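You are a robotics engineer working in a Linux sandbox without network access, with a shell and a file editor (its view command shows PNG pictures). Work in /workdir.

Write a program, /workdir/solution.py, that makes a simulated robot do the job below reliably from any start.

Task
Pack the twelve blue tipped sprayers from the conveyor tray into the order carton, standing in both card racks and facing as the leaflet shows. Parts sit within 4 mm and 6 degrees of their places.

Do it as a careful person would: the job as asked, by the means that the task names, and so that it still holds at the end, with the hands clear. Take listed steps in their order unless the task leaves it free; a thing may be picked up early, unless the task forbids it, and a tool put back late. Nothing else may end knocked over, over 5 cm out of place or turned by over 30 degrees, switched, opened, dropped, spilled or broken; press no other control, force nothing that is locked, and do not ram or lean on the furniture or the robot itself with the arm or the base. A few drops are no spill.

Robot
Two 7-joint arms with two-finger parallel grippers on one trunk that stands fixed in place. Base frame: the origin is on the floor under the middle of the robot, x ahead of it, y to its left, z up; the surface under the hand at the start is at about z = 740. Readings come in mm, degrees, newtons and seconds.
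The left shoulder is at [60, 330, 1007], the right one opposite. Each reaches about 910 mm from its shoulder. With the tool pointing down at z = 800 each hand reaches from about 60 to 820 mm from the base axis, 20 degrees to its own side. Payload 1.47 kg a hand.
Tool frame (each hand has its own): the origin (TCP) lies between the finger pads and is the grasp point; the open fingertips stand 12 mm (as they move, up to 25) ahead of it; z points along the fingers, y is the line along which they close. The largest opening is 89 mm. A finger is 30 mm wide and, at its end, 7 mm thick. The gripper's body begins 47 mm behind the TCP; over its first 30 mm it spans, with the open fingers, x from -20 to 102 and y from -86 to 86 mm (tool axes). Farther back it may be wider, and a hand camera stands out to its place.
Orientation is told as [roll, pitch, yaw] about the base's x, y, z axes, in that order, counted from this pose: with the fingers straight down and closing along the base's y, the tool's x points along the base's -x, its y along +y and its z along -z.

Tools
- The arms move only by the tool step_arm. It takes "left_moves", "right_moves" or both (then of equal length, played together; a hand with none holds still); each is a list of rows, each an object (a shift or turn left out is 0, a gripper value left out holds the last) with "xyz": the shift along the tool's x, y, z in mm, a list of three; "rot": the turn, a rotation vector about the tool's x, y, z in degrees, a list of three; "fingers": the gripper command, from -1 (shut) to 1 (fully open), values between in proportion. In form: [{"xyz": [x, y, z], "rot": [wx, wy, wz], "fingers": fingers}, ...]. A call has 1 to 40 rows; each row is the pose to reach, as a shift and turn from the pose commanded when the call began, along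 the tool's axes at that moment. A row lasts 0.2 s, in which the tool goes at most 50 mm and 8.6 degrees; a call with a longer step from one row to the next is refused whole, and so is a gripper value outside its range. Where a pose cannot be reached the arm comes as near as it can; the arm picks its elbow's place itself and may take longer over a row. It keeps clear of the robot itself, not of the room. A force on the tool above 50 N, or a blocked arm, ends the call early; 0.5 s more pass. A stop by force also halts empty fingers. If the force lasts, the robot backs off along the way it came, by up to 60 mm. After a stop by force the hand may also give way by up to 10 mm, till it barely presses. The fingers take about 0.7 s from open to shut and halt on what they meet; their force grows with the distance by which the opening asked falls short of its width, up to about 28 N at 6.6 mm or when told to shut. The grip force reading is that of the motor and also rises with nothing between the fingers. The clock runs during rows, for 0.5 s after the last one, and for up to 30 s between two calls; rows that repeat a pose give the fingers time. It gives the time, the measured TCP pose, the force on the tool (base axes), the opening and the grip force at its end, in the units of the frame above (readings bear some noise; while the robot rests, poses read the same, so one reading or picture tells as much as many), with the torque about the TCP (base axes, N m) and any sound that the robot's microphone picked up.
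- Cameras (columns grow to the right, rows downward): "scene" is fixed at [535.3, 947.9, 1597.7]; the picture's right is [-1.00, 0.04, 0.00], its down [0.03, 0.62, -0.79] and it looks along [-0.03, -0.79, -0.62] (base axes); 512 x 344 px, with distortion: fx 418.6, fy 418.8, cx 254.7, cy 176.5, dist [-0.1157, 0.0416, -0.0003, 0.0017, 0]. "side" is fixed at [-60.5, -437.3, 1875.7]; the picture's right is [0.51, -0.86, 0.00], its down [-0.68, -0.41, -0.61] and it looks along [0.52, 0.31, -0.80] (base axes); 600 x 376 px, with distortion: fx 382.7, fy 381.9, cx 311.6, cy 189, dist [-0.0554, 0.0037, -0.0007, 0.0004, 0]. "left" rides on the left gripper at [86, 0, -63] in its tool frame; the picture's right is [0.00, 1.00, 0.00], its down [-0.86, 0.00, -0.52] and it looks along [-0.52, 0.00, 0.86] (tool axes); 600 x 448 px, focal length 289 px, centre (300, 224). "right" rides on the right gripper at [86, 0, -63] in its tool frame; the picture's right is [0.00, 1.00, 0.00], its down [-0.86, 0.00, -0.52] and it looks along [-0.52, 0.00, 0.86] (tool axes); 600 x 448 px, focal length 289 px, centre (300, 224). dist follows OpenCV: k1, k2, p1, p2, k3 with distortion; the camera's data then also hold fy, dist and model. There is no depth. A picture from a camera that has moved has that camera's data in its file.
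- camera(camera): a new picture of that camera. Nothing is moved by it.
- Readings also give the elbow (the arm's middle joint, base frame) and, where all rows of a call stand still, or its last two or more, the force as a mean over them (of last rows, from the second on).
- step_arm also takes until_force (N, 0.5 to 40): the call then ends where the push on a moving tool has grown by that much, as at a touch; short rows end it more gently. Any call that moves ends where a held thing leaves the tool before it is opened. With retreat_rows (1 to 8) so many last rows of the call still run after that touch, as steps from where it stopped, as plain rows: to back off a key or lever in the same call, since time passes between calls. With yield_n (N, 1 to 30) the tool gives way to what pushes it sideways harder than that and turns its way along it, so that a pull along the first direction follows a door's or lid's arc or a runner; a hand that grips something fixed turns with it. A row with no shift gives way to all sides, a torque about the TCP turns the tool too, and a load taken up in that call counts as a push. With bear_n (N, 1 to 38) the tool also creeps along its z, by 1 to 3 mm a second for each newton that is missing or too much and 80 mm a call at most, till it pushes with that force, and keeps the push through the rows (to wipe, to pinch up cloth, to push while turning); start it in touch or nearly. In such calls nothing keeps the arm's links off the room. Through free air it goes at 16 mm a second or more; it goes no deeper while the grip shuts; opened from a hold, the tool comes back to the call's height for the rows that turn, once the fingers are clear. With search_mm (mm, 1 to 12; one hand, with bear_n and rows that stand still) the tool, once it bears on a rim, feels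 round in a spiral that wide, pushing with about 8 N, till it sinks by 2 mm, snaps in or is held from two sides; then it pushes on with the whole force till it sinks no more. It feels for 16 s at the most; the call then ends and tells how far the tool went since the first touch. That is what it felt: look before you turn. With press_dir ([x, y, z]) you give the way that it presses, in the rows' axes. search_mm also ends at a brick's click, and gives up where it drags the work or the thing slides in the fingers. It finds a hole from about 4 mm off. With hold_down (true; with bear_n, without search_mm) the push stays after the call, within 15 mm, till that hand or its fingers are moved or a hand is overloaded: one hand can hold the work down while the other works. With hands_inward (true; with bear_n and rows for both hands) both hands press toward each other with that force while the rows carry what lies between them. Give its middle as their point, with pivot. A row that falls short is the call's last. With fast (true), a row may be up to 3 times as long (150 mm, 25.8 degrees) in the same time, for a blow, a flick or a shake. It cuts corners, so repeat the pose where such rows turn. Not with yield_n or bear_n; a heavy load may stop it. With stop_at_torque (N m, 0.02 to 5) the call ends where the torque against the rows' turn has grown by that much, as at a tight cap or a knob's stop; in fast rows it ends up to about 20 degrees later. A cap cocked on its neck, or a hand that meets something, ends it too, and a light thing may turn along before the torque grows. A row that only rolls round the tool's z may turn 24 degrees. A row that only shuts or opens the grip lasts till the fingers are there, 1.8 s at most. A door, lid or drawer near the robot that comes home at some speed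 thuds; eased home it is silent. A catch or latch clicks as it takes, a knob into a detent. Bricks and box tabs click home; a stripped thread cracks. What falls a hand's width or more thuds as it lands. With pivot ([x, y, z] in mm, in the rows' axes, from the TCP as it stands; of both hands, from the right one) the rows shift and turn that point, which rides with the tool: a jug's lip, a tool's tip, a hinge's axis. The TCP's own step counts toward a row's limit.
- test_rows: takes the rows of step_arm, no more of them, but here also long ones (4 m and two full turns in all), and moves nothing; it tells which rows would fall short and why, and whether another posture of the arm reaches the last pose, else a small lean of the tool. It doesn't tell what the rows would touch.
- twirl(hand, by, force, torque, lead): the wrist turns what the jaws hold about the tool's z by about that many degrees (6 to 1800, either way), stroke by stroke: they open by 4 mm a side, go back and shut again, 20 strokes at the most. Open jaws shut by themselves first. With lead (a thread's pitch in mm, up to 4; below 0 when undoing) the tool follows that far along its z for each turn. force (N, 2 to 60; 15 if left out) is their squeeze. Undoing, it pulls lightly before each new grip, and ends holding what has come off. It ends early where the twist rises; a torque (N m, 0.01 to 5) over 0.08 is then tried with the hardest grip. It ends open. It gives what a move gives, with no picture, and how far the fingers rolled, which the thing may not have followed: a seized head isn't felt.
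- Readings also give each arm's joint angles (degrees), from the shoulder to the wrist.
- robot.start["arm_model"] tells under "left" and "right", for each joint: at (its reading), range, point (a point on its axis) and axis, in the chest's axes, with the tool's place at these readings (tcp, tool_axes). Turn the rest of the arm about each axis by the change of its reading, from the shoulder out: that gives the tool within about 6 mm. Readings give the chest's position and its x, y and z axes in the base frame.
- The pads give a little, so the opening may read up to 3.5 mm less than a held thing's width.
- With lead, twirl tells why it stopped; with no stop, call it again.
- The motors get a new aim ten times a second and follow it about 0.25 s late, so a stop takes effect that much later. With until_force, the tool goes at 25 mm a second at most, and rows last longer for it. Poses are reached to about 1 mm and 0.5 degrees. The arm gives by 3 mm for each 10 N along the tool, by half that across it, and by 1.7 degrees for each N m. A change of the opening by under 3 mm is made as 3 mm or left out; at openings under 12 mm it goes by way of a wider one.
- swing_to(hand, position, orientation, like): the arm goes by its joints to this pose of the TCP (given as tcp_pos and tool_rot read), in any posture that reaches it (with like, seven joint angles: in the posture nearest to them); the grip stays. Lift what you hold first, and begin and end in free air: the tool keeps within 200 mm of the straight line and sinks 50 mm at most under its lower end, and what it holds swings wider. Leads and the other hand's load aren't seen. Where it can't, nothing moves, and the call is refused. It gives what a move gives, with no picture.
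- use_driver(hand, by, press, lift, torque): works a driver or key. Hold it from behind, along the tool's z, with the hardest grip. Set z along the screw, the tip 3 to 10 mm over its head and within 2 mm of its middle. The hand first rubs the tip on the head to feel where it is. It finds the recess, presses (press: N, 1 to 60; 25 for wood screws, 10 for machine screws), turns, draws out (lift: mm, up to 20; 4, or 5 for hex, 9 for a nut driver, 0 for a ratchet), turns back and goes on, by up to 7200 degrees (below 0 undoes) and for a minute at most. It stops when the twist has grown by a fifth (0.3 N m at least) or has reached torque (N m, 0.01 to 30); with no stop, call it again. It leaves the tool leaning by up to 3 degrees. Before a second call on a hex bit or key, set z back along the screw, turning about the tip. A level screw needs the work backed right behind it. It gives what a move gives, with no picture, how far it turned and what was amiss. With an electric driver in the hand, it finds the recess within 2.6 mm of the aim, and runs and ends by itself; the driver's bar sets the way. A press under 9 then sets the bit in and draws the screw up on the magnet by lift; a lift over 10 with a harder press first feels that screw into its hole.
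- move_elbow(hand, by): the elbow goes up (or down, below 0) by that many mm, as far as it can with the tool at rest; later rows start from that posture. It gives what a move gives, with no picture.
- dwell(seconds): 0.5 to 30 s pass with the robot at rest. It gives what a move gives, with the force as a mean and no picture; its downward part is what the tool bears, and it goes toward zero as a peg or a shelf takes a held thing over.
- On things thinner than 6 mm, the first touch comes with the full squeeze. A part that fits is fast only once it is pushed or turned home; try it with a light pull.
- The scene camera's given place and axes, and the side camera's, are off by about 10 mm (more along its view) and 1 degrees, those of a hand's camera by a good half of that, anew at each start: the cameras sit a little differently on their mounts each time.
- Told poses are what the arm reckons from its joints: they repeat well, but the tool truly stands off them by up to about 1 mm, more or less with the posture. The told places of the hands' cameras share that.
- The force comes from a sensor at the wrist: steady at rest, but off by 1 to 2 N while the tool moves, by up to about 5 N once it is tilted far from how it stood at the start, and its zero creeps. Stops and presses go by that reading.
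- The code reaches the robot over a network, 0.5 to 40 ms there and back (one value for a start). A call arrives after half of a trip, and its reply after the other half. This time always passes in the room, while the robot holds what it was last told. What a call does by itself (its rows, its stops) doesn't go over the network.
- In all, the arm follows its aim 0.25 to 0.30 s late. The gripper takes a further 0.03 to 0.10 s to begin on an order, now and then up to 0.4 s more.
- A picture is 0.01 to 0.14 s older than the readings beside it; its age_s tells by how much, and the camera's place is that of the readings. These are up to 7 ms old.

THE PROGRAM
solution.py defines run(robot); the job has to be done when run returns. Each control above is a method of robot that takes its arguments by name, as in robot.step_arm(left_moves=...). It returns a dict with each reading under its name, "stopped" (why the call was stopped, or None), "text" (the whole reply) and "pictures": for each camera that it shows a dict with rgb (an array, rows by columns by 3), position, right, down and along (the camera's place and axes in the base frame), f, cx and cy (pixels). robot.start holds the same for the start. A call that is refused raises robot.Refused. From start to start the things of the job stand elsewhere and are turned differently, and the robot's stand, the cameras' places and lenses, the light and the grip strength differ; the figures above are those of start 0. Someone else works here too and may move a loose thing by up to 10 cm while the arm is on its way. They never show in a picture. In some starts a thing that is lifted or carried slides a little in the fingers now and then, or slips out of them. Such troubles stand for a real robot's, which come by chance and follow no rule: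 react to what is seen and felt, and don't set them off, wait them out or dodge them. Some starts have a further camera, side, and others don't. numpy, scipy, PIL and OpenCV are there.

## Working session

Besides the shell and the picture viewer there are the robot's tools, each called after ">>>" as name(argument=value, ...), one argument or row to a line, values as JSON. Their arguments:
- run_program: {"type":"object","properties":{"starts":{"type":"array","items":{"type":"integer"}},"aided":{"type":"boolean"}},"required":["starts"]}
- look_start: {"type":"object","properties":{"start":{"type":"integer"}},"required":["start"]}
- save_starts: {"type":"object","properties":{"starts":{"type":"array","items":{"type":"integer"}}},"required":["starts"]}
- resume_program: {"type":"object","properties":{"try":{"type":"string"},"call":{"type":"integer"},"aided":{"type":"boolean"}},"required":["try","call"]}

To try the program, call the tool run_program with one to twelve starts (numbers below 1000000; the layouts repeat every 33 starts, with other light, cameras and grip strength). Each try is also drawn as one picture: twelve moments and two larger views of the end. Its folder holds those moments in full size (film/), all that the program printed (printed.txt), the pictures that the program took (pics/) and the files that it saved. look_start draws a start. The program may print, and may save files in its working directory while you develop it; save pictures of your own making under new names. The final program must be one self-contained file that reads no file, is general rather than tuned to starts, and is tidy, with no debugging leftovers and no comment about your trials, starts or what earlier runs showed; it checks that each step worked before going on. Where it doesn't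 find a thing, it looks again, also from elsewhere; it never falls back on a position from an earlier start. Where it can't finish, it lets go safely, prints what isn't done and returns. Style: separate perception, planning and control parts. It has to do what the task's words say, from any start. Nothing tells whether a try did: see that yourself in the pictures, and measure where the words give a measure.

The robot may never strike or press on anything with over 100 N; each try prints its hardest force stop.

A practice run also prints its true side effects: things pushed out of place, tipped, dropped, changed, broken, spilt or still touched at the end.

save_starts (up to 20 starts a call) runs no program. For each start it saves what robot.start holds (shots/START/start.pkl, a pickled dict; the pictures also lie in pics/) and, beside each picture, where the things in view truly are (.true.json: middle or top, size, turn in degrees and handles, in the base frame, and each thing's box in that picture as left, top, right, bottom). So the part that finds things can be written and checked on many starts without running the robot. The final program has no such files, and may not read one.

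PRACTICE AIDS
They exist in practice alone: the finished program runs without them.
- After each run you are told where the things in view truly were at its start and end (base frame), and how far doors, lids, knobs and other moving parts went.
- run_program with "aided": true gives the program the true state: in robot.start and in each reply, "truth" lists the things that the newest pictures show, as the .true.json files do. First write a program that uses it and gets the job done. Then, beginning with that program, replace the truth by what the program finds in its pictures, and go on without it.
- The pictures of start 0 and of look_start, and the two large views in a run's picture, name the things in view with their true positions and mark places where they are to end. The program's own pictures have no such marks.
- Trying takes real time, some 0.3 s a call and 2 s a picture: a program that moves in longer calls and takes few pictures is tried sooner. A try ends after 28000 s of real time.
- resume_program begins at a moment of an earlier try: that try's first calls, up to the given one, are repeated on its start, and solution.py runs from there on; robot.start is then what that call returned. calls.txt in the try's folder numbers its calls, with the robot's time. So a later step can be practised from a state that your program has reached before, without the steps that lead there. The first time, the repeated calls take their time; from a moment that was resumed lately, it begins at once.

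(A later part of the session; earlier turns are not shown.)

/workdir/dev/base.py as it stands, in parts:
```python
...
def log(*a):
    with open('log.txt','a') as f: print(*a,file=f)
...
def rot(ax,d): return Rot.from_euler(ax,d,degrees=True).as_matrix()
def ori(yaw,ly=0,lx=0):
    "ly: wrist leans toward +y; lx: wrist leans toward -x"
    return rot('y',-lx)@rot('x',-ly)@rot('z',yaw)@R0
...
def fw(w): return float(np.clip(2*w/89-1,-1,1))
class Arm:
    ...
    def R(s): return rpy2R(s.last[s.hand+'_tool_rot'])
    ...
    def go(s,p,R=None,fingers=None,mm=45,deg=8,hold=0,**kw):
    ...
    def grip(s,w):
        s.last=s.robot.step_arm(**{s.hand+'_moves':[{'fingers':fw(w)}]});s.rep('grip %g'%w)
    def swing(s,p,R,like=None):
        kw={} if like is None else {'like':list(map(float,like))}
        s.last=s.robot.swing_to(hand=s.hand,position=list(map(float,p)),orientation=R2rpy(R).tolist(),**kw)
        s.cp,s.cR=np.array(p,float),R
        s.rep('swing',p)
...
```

```bash
cd /workdir; for s in 1 2; do echo == $s; grep -E "HELD" runs/009_start$s/log.txt | awk '{print $2,$3,$7,$8,$9,$10,$11,$12,$13,$14,$15,$16}' | tr '\n' ';' | sed 's/tooltilt/tt/g; s/spray//g' | cut -c1-5200; echo; done
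```

```text
== 1
grip rack [ 0 0 57] tilt 0 tt 0 op 4.0;out rack [ 0 0 57] tilt 0 tt 0 op 4.0;up rack [ 0 0 57] tilt 0 tt 0 op 4.0;over rack [ 0 0 57] tilt 0 tt 0 op 4.0;in rack [ 0 0 58] tilt 0 tt 0 op 4.0;down rack [ 0 1 57] tilt 0 tt 0 op 4.0;grip rack [ 1 1 57] tilt 0 tt 0 op 4.0;out rack [ 0 0 56] tilt 0 tt 0 op 4.0;up rack [ 1 0 57] tilt 0 tt 0 op 4.0;over rack [ 1 0 57] tilt 0 tt 0 op 4.0;in rack [ 1 0 56] tilt 0 tt 0 op 4.0;down rack [ 0 0 56] tilt 0 tt 0 op 4.0;grip  [-10 0 58] tilt 0 tt 0 op 28.0 [466.0,;out  [-10 0 58] tilt 0 tt 0 op 28.0 [466.0,;up  [-10 0 58] tilt 0 tt 0 op 28.0 [466.0,;over  [-11 0 58] tilt 0 tt 0 op 28.0 [512.0,;hover  [-12 0 58] tilt 0 tt 0 op 28.0 [511.0,;in  [-11 0 58] tilt 0 tt 0 op 28.0 [512.0,;grip  [-10 0 59] tilt 0 tt 0 op 28.0 [512.0,;out  [-10 0 59] tilt 0 tt 0 op 28.0 [511.0,;up  [-10 -1 59] tilt 0 tt 0 op 28.0 [511.0,;over  [-10 0 59] tilt 3 tt 3 op 28.0 [692.0,;hover  [-10 -1 59] tilt 2 tt 2 op 28.0 [713.0,;in  [-10 0 60] tilt 2 tt 2 op 28.0 [716.0,;grip  [-11 0 60] tilt 0 tt 0 op 28.0 [465.0,;out  [-10 0 59] tilt 0 tt 0 op 28.0 [464.0,;up  [-11 0 59] tilt 0 tt 0 op 28.0 [464.0,;over  [-12 0 59] tilt 1 tt 0 op 28.0 [510.0,;hover  [-12 -1 59] tilt 1 tt 0 op 28.0 [510.0,;in  [-13 0 59] tilt 1 tt 0 op 28.0 [510.0,;grip  [-12 0 57] tilt 0 tt 0 op 28.0 [510.0,;out  [-12 0 57] tilt 0 tt 0 op 28.0 [511.0,;up  [-12 0 57] tilt 0 tt 0 op 28.0 [510.0,;over  [-12 0 58] tilt 0 tt 0 op 28.0 [691.0,;hover  [-12 0 58] tilt 0 tt 0 op 28.0 [717.0,;in  [-12 0 58] tilt 0 tt 0 op 28.0 [717.0,;grip  [-10 0 58] tilt 0 tt 0 op 28.0 [520.0,;out  [-10 0 59] tilt 0 tt 0 op 28.0 [519.0,;up  [-10 0 59] tilt 0 tt 0 op 28.0 [520.0,;over  [-11 0 59] tilt 0 tt 0 op 28.0 [510.0,;hover  [-12 -1 59] tilt 0 tt 0 op 28.0 [509.0,;in  [-11 -1 58] tilt 0 tt 0 op 28.0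 [509.0,;grip  [-12 0 57] tilt 0 tt 0 op 28.0 [509.0,;out  [-12 0 57] tilt 0 tt 0 op 28.0 [508.0,;up  [-12 0 58] tilt 0 tt 0 op 28.0 [509.0,;over  [-12 0 58] tilt 0 tt 0 op 28.0 [668.0,;hover  [-12 0 58] tilt 0 tt 0 op 28.0 [667.0,;in  [-12 0 58] tilt 0 tt 0 op 28.0 [667.0,;grip  [-10 1 58] tilt 0 tt 0 op 28.0 [521.0,;out  [-10 0 58] tilt 0 tt 0 op 28.0 [521.0,;up  [-10 0 59] tilt 0 tt 0 op 28.0 [521.0,;over  [-11 0 58] tilt 1 tt 0 op 28.0 [511.0,;hover  [-11 -1 58] tilt 1 tt 0 op 28.0 [511.0,;in  [-12 -1 58] tilt 1 tt 0 op 28.0 [511.0,;grip  [-10 0 59] tilt 0 tt 0 op 28.0 [512.0,;out  [-10 0 59] tilt 0 tt 0 op 28.0 [512.0,;up  [-9 -1 59] tilt 0 tt 0 op 28.0 [512.0,;over  [-9 0 59] tilt 0 tt 0 op 28.0 [668.0,;hover  [-10 0 59] tilt 0 tt 0 op 28.0 [668.0,;in  [-10 0 59] tilt 0 tt 0 op 28.0 [668.0,;grip  [-10 0 58] tilt 0 tt 0 op 28.0 [520.0,;out  [-10 0 58] tilt 0 tt 0 op 28.0 [520.0,;up  [-10 0 59] tilt 0 tt 0 op 28.0 [520.0,;over  [-12 -1 58] tilt 1 tt 0 op 28.0 [510.0,;hover  [-11 0 59] tilt 1 tt 0 op 28.0 [510.0,;in  [-11 -1 59] tilt 1 tt 0 op 28.0 [510.0,;grip  [-11 0 57] tilt 0 tt 0 op 28.0 [510.0,;out  [-12 0 58] tilt 0 tt 0 op 28.0 [509.0,;up  [-11 0 58] tilt 0 tt 0 op 28.0 [510.0,;over  [-11 0 59] tilt 0 tt 0 op 28.0 [619.0,;hover  [-12 0 58] tilt 0 tt 0 op 28.0 [619.0,;in  [-12 0 58] tilt 0 tt 0 op 28.0 [619.0,;grip  [-11 0 59] tilt 0 tt 0 op 28.0 [575.0,;out  [-11 0 59] tilt 0 tt 0 op 28.0 [575.0,;up  [-10 0 58] tilt 0 tt 0 op 28.0 [575.0,;over  [-12 0 58] tilt 1 tt 0 op 28.0 [510.0,;hover  [-12 0 58] tilt 1 tt 0 op 28.0 [509.0,;in  [-12 -1 58] tilt 1 tt 0 op 28.0 [509.0,;grip  [-12 0 58] tilt 0 tt 0 op 28.0 [509.0,;out  [-11 -1 58] tilt 0 tt 0 op 28.0 [509.0,;up  [-12 -1 58] tilt 0 tt 0 op 28.0 [509.0,;over  [-11 0 58] tilt 0 tt 0 op 28.0 [619.0,;hover  [-11 0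 58] tilt 0 tt 0 op 28.0 [619.0,;in  [-11 0 58] tilt 0 tt 0 op 28.0 [619.0,;grip  [-11 0 59] tilt 0 tt 0 op 28.0 [575.0,;out  [-11 0 59] tilt 0 tt 0 op 28.0 [574.0,;up  [-11 0 59] tilt 0 tt 0 op 28.0 [575.0,;over  [-11 0 59] tilt 0 tt 0 op 28.0 [551.0,;hover  [-11 0 59] tilt 0 tt 0 op 28.0 [551.0,;in  [-11 0 59] tilt 0 tt 0 op 28.0 [551.0,;grip  [-11 0 58] tilt 0 tt 0 op 28.0 [630.0,;out  [-10 0 59] tilt 0 tt 0 op 28.0 [630.0,;up  [-11 0 58] tilt 0 tt 0 op 28.0 [630.0,;over  [-11 -1 58] tilt 0 tt 0 op 28.0 [552.0,;hover  [-10 0 58] tilt 0 tt 0 op 28.0 [551.0,;in  [-11 0 58] tilt 0 tt 0 op 28.0 [551.0,;grip  [-11 0 59] tilt 0 tt 0 op 28.0 [630.0,;out  [-11 0 58] tilt 0 tt 0 op 28.0 [630.0,;up  [-10 0 59] tilt 0 tt 0 op 28.0 [630.0,;over  [-11 0 58] tilt 0 tt 0 op 28.0 [502.0,;hover  [-11 0 58] tilt 0 tt 0 op 28.0 [502.0,;in  [-11 1 59] tilt 0 tt 0 op 28.0 [502.0,;grip  [-11 0 58] tilt 0 tt 0 op 28.0 [686.0,;out  [-11 -1 59] tilt 0 tt 0 op 28.0 [686.0,;up  [-11 0 58] tilt 0 tt 0 op 28.0 [686.0,;over  [-11 1 58] tilt 0 tt 0 op 28.0 [502.0,;hover  [-11 1 58] tilt 0 tt 0 op 28.0 [502.0,;in  [-11 1 58] tilt 0 tt 0 op 28.0 [502.0,;grip  [-11 0 58] tilt 0 tt 0 op 28.0 [684.0,;out  [-11 0 58] tilt 0 tt 0 op 28.0 [684.0,;up  [-11 -1 59] tilt 0 tt 0 op 28.0 [684.0,;over  [-11 0 59] tilt 0 tt 0 op 28.0 [454.0,;hover  [-11 0 59] tilt 0 tt 0 op 28.0 [453.0,;in  [-12 0 58] tilt 0 tt 0 op 28.0 [454.0,;grip  [-10 0 58] tilt 0 tt 0 op 28.0 [685.0,;out  [-10 0 59] tilt 0 tt 0 op 28.0 [685.0,;up  [-11 -1 58] tilt 0 tt 0 op 28.0 [680.0,;over  [-11 0 58] tilt 0 tt 0 op 28.0 [454.0,;hover  [-11 0 59] tilt 0 tt 

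== 2
grip rack [ 0 0 57] tilt 0 tt 0 op 3.8;out rack [ 0 0 57] tilt 0 tt 0 op 3.8;up rack [ 0 0 56] tilt 0 tt 0 op 3.8;over rack [-1 0 57] tilt 0 tt 0 op 3.8 [585.0,;in rack [-1 -1 57] tilt 0 tt 0 op 3.8 [584.0,;down rack [-1 -1 57] tilt 0 tt 0 op 3.8 [584.0,;grip rack [ 1 0 57] tilt 0 tt 0 op 3.8;out rack [ 0 0 57] tilt 0 tt 0 op 3.8;up rack [ 0 1 57] tilt 0 tt 0 op 3.8;over rack [ 0 0 56] tilt 0 tt 0 op 3.8;in rack [ 0 -1 57] tilt 0 tt 0 op 3.8;down rack [ 0 -1 57] tilt 0 tt 0 op 3.8;grip  [-12 0 59] tilt 0 tt 0 op 28.2 [465.0,;out  [-12 1 59] tilt 0 tt 0 op 28.2 [464.0,;up  [-12 0 58] tilt 0 tt 0 op 28.2 [465.0,;over  [-12 0 59] tilt 0 tt 0 op 28.2 [509.0,;hover  [-13 0 59] tilt 0 tt 0 op 28.2 [508.0,;in  [-13 0 59] tilt 0 tt 0 op 28.2 [508.0,;grip  [-12 0 58] tilt 0 tt 0 op 28.2 [508.0,;out  [-11 0 59] tilt 0 tt 0 op 28.2 [509.0,;up  [-11 -1 58] tilt 0 tt 0 op 28.2 [509.0,;over  [-10 0 58] tilt 0 tt 0 op 28.2 [690.0,;hover  [-10 -1 59] tilt 0 tt 0 op 28.2 [714.0,;in  [-10 -1 59] tilt 0 tt 0 op 28.2 [714.0,;grip  [-10 1 58] tilt 0 tt 0 op 28.2 [463.0,;out  [-11 1 58] tilt 0 tt 0 op 28.2 [463.0,;up  [-10 1 59] tilt 0 tt 0 op 28.2 [463.0,;over  [-12 1 58] tilt 0 tt 0 op 28.2 [508.0,;hover  [-12 1 58] tilt 0 tt 0 op 28.2 [508.0,;in  [-12 0 58] tilt 0 tt 0 op 28.2 [508.0,;grip  [-10 -1 57] tilt 0 tt 0 op 28.2 [509.0,;out  [-10 0 57] tilt 0 tt 0 op 28.2 [509.0,;up  [-10 -1 57] tilt 0 tt 0 op 28.2 [509.0,;over  [-9 -1 57] tilt 0 tt 0 op 28.2 [689.0,;hover  [-9 -1 58] tilt 0 tt 0 op 28.2 [714.0,;in  [-9 -1 58] tilt 0 tt 0 op 28.2 [714.0,;grip  [-11 0 59] tilt 0 tt 0 op 28.2 [520.0,;out  [-11 0 59] tilt 0 tt 0 op 28.2 [519.0,;up  [-11 0 59] tilt 0 tt 0 op 28.2 [519.0,;over  [-12 0 58] tilt 0 tt 0 op 28.2 [508.0,;hover  [-12 0 58] tilt 0 tt 0 op 28.2 [508.0,;in  [-11 -1 58] tilt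 0 tt 0 op 28.2 [509.0,;grip  [-11 0 59] tilt 0 tt 0 op 28.2 [509.0,;out  [-11 0 58] tilt 0 tt 0 op 28.2 [509.0,;up  [-11 -1 58] tilt 0 tt 0 op 28.2 [509.0,;over  [-10 -1 58] tilt 0 tt 0 op 28.2 [665.0,;hover  [-10 -1 59] tilt 0 tt 0 op 28.2 [665.0,;in  [-10 -1 58] tilt 0 tt 0 op 28.2 [665.0,;grip  [-11 0 58] tilt 0 tt 0 op 28.2 [520.0,;out  [-10 1 58] tilt 0 tt 0 op 28.2 [519.0,;up  [-11 1 59] tilt 0 tt 0 op 28.2 [519.0,;over  [-11 -1 58] tilt 0 tt 0 op 28.2 [509.0,;hover  [-12 0 58] tilt 0 tt 0 op 28.2 [508.0,;in  [-11 0 58] tilt 0 tt 0 op 28.2 [509.0,;grip  [-11 0 57] tilt 0 tt 0 op 28.2 [509.0,;out  [-11 -1 57] tilt 0 tt 0 op 28.2 [509.0,;up  [-11 -1 57] tilt 0 tt 0 op 28.2 [508.0,;over  [-10 0 58] tilt 0 tt 0 op 28.2 [667.0,;hover  [-10 -1 58] tilt 0 tt 0 op 28.2 [666.0,;in  [-9 -1 58] tilt 0 tt 0 op 28.2 [666.0,;grip  [-11 1 58] tilt 0 tt 0 op 28.2 [519.0,;out  [-10 0 59] tilt 0 tt 0 op 28.2 [519.0,;up  [-11 0 58] tilt 0 tt 0 op 28.2 [519.0,;over  [-12 0 58] tilt 0 tt 0 op 28.2 [509.0,;hover  [-12 0 57] tilt 0 tt 0 op 28.2 [508.0,;in  [-12 0 58] tilt 0 tt 0 op 28.2 [508.0,;grip  [-12 0 59] tilt 0 tt 0 op 28.2 [508.0,;out  [-12 0 58] tilt 0 tt 0 op 28.2 [508.0,;up  [-12 0 59] tilt 0 tt 0 op 28.2 [508.0,;over  [-10 0 60] tilt 0 tt 0 op 28.2 [618.0,;hover  [-10 0 60] tilt 0 tt 0 op 28.2 [618.0,;in  [-10 -1 59] tilt 0 tt 0 op 28.2 [617.0,;grip  [-11 0 59] tilt 0 tt 0 op 28.2 [575.0,;out  [-11 0 59] tilt 0 tt 0 op 28.2 [575.0,;up  [-11 1 59] tilt 0 tt 0 op 28.2 [574.0,;over  [-12 0 59] tilt 0 tt 0 op 28.2 [509.0,;hover  [-12 0 58] tilt 0 tt 0 op 28.2 [508.0,;in  [-11 0 59] tilt 0 tt 0 op 28.2 [509.0,;grip  [-11 0 58] tilt 1 tt 0 op 28.2 [509.0,;out  [-11 0 58] tilt 1 tt 0 op 28.2 [509.0,;up  [-12 0 59] tilt 1 tt 0 op 28.2 [509.0,;over  [-10 0 59] tilt 1 tt 0 op 28.2 [619.0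,;hover  [-10 0 59] tilt 1 tt 0 op 28.2 [617.0,;in  [-10 -1 59] tilt 0 tt 0 op 28.2 [617.0,;grip  [-11 1 60] tilt 0 tt 0 op 28.2 [575.0,;out  [-11 1 60] tilt 0 tt 0 op 28.2 [574.0,;up  [-11 1 59] tilt 0 tt 0 op 28.2 [574.0,;over  [-11 0 59] tilt 0 tt 0 op 28.2 [551.0,;hover  [-11 0 60] tilt 0 tt 0 op 28.2 [550.0,;in  [-11 1 60] tilt 0 tt 0 op 28.2 [549.0,;grip  [-11 0 59] tilt 0 tt 0 op 28.2 [630.0,;out  [-11 0 58] tilt 0 tt 0 op 28.2 [630.0,;up  [-11 1 58] tilt 0 tt 0 op 28.2 [629.0,;over  [-12 1 58] tilt 0 tt 0 op 28.2 [550.0,;hover  [-11 0 58] tilt 0 tt 0 op 28.2 [550.0,;in  [-11 0 58] tilt 0 tt 0 op 28.2 [550.0,;grip  [-10 0 59] tilt 0 tt 0 op 28.2 [630.0,;out  [-11 0 59] tilt 0 tt 0 op 28.2 [630.0,;up  [-11 0 58] tilt 0 tt 0 op 28.2 [630.0,;over  [-11 1 58] tilt 0 tt 0 op 28.2 [501.0,;hover  [-10 1 58] tilt 0 tt 0 op 28.2 [501.0,;in  [-11 0 58] tilt 0 tt 0 op 28.2 [502.0,;grip  [-11 0 58] tilt 0 tt 0 op 28.2 [686.0,;out  [-11 0 58] tilt 0 tt 0 op 28.2 [686.0,;up  [-11 0 58] tilt 0 tt 0 op 28.2 [685.0,;over  [-11 1 59] tilt 0 tt 0 op 28.2 [502.0,;hover  [-11 0 59] tilt 0 tt 0 op 28.2 [501.0,;in  [-11 1 58] tilt 0 tt 0 op 28.2 [501.0,;grip  [-10 0 58] tilt 0 tt 0 op 28.2 [684.0,;out  [-11 1 59] tilt 0 tt 0 op 28.2 [683.0,;up  [-11 1 59] tilt 0 tt 0 op 28.2 [683.0,;over  [-11 0 59] tilt 0 tt 0 op 28.2 [453.0,;hover  [-11 1 59] tilt 0 tt 0 op 28.2 [452.0,;in  [-11 0 59] tilt 0 tt 0 op 28.2 [453.0,;grip  [-11 0 59] tilt 0 tt 0 op 28.2 [685.0,;out  [-11 0 58] tilt 0 tt 0 op 28.2 [685.0,;up  [-11 0 58] tilt 0 tt 0 op 28.2 [685.0,;over  [-11 0 59] tilt 0 tt 0 op 28.2 [453.0,
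```

```bash
cd /workdir
cat > dev/stat_run.py <<'E'
import json
GAM=25
SH={'left':np.array([60,330,1007.]),'right':np.array([60,-330,1007.])}
def ext(h,p,R):
    z=R[:,2];v=p-247*z-SH[h];a=v@z
    return np.hypot(np.sqrt(v@v-a*a)-76,a)
def G(psi,lx=0): return rot('y',-lx)@rot('z',psi-90)@ori(-90,-GAM)
def tcp(o,psi,lx=0,up=0): return np.array(o,float)+rot('y',-lx)@rot('z',psi)@[-7,0,58+up]
def need(h,o,psi,ups): return next(lx for lx in range(40) if all(ext(h,tcp(o,psi,lx,u),G(psi,lx))<640 for u in ups))
HOME={'left':([480,400,1100],G(-90),[0,-5,-10,105,25,75,-95]),'right':([480,-400,1100],G(90),[0,-5,10,105,25,75,-95])}
def home(a): a.swing(*HOME[a.hand])
def things(a,name): return [t for t in a.last.get('truth') or [] if name in t['name']]
class Lost(Exception): pass
NP=[0]
def pic(a,tag):
    a.pic();NP[0]+=1
    with open('pictruth.jsonl','a') as f: print(json.dumps({'n':NP[0],'hand':a.hand,'tag':tag,'p':a.p.tolist(),'R':a.R.tolist(),'truth':a.truth}),file=f)
def held(a,name,tag):
    ts=things(a,name)
    if not ts: log('HELD',tag,'none');return
    t=min(ts,key=lambda t:np.linalg.norm(a.p-t['centre']));rel=a.R.T@(t['centre']-a.p)
    if tag=='grip': a.rel0=a.rel=rel;a.t0=a.last['t']
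    if a.last[a.hand+'_opening']<(20 if name=='spray' else 1.5):
        a.last=a.robot.dwell(seconds=2)
        log('EVENT LOST',name,a.hand,tag,'dt %.1f'%(a.last['t']-a.t0),a.p,[(t['centre'],t['tilt'],t['yaw']) for t in things(a,name) if t['tilt']>5])
        a.robot.camera(camera='scene');pic(a,'lost');raise Lost
    if np.linalg.norm(rel-a.rel)>2.9: log('EVENT SLIDE',name,a.hand,tag,'t',a.last['t'],'dt %.1f'%(a.last['t']-a.t0),'world',np.round(a.R@(rel-a.rel)),'rel',np.round(rel),'tilt',t['tilt'],'yaw',t['yaw'])
    a.rel=rel
    log('HELD',tag,name,'t',a.last['t'],'rel',np.round(rel).astype(int),'tilt',t['tilt'],'op',a.last[a.hand+'_opening'],t['centre'])
def place(a,H,psi):
    lx=need(a.hand,H,psi,(0,78));T=rot('y',-lx)
    p=tcp(H,psi,lx,78);q=np.array([min(p[0],690),p[1],1025]);l2=next(l for l in range(lx,40) if ext(a.hand,q,G(psi,l))<638)
    a.go(q,G(psi,l2));held(a,'spray','over')
    a.go(p,G(psi,lx),hold=2);held(a,'spray','hover')
    slid=np.linalg.norm(a.rel-a.rel0)>2.9
    if slid or NP[0]<14: pic(a,'hover')
    hd=rot('z',psi)@[1.,0,0]
    for k,off in enumerate((0,5,-5,10,-10)):
        d=a.cR@(a.rel0-a.rel) if slid else np.zeros(3)
        if k or slid: a.go(p+d+off*hd,hold=1)
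        a.go(tcp(H,psi,lx,45)+d+off*hd,mm=10,until_force=2);held(a,'spray','tip')
        if not a.last['stopped']: break
        a.go(a.cp+[0,0,8])
    else: log('EVENT MISS');raise SystemExit
    if k: log('EVENT PROBE',off)
    d=a.cR@(a.rel0-a.rel) if slid else np.zeros(3)
    a.go(tcp(H,psi,lx,15*np.sin(np.radians(lx))+1)+d,mm=10,until_force=2);held(a,'spray','in')
    a.grip(36)
    if lx>5: a.go(a.cp+[58*np.sin(np.radians(lx))-6,0,0],mm=3)
    a.go(a.cp-a.cR[:,2]*45,mm=15);a.go(q+[-20,0,0],G(psi,l2))
    t=min(things(a,'spray'),key=lambda t:np.linalg.norm(H-t['centre']))
    log('PLACED lx',lx,np.round(t['centre']-H-rot('z',psi)@[8,0,0]),t['yaw'],t['tilt'])
def pick(a,o,psi):
    lx=need(a.hand,o,psi,(0,72));s=np.sin(np.radians(lx));sh=np.array([29*s,0,42*s])
    p=tcp(o,psi,lx,72);q=np.array([p[0],p[1],1048])
    while ext(a.hand,q,G(psi,lx))>638: q[0]-=5
    a.go(q,G(psi,lx),fingers=fw(41));pic(a,'pre');a.go(tcp(o,psi,lx,45)+sh,hold=1)
    t=min(things(a,'spray'),key=lambda t:np.linalg.norm(o-t['centre']));e=t['centre']-rot('z',psi)@[8,0,0]-o
    if np.linalg.norm(e)>4: log('EVENT MOVED spray',o,t)
    a.go(tcp(o,psi,lx)+sh,mm=10,until_force=4);a.grip(0);held(a,'spray','grip');pic(a,'grip')
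    a.go(p,mm=20);held(a,'spray','out');a.go(q);held(a,'spray','up')
def job(robot):
    l=Arm(robot,'left');r=Arm(robot,'right')
    home(l);r.swing([450,-200,1120],ori(-90),[20,-10,0,105,0,85,-75]);pic(r,'survey')
    f=things(r,'flap')
    if not f: r.go([520,-80,1050]);pic(r,'survey');r.go([520,-80,1050]);f=things(r,'flap')
    f=f[0];off={'near':(166,0),'far':(-166,0),'left':(0,-103),'right':(0,103)}[f['name'].split()[2]]
    cx,cy=np.array(f['pivot'][:2])+off;log('carton',cx,cy)
    k=0
    while k<2:
      try:
        r.go([520,-380,1100],ori(-90));pic(r,'racks');r.go(r.cp)
        t=max((t for t in things(r,'rack') if t['centre'][1]<cy-110 and t['tilt']<5),key=lambda t:t['centre'][1],default=None)
        if t is None: log('EVENT NORACK',things(r,'rack'));raise SystemExit
        x,y,_=t['centre'];yaw=t['yaw']%180-90;g=-10 if cx>650 else 0
        Gr=lambda a:rot('z',a)@ori(-90,g)
        r.go([x-40,y,960],Gr(yaw),fingers=fw(40));pic(r,'rack');r.go(r.cp)
        for i in range(2):
            t=min(things(r,'rack'),key=lambda u:np.linalg.norm(np.array(u['centre'])-t['centre']))
            if abs(t['centre'][0]-x)+abs(t['centre'][1]-y)>2: log('EVENT MOVED rack',i,x,y,yaw,t['centre'],t['yaw'])
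            x,y,_=t['centre'];yaw=t['yaw']%180-90
            r.go([x,y,915],Gr(yaw),hold=1)
        r.go([x,y,866],mm=10,until_force=4);r.grip(0);held(r,'rack','grip');pic(r,'rackgrip')
        r.go([x,y,900],mm=15);held(r,'rack','out');r.go([min(x,660),y,1045],mm=30);held(r,'rack','up')
        r.go([cx-20,cy-42,1040],Gr(0));r.go([cx,cy-42,1035],hold=2);held(r,'rack','over');pic(r,'rackover')
        r.go([cx,cy-42,990],mm=10,until_force=4);held(r,'rack','in')
        if r.last['stopped']: log('EVENT MISS rack');raise SystemExit
        if k==0: r.go([cx,cy-42,890],mm=25);r.go([cx,cy+48.5,890],mm=20,hold=1)
        else: r.go([cx,cy-48.5,990],hold=1)
        r.go([cx,r.cp[1],866],mm=10,until_force=4);held(r,'rack','down')
        if r.p[2]>890: log('EVENT MISS rack');raise SystemExit
        r.grip(30);r.go(r.cp+[0,-10,60]);r.go([cx-60,cy-50,1020]);k+=1
      except Lost: r.grip(40);r.go([r.p[0],r.p[1],1045])
    pic(r,'in');r.go(r.cp);rk=sorted(things(r,'rack'),key=lambda t:-t['centre'][1]);log('RACKS',[(t['centre'],t['yaw']) for t in rk]);home(r)
    rk=[np.array(t['centre'][:2]+[816.]) for t in rk]
    l.go([560,cy+310,1080],G(-90));pic(l,'tray');l.go(l.cp)
    sp=sorted([(np.array(t['centre']),t['yaw']) for t in things(l,'blue')],key=lambda s:round(s[0][0]/55)*1000+s[0][1]);log('n',len(sp))
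    relay=rk[0]+[-82.5,8,0]
    holes=[(c+[x,-8,0],90) for x in (131,82.5,34) for c in rk]+[(c+[-x,8,0],-90) for x in (34,82.5,131) for c in rk[::-1]]
    for (c,yaw),(H,psi) in zip(sp,holes):
      try:
        pick(l,c-rot('z',yaw)@[8,0,0],yaw)
        if psi==90:
            place(l,relay,0);home(l)
            pick(r,relay,0);place(r,H,90);home(r)
        else:
            place(l,H,psi);home(l)
      except Lost:
        for a in (l,r): a.go([a.p[0]-20,a.p[1],1050]);home(a)
def run(robot):
    try: job(robot)
    except SystemExit: robot.camera(camera='scene')
E
cat dev/base.py dev/stat_run.py > solution.py; python -c "import solution"
```

```text
(no output)
```

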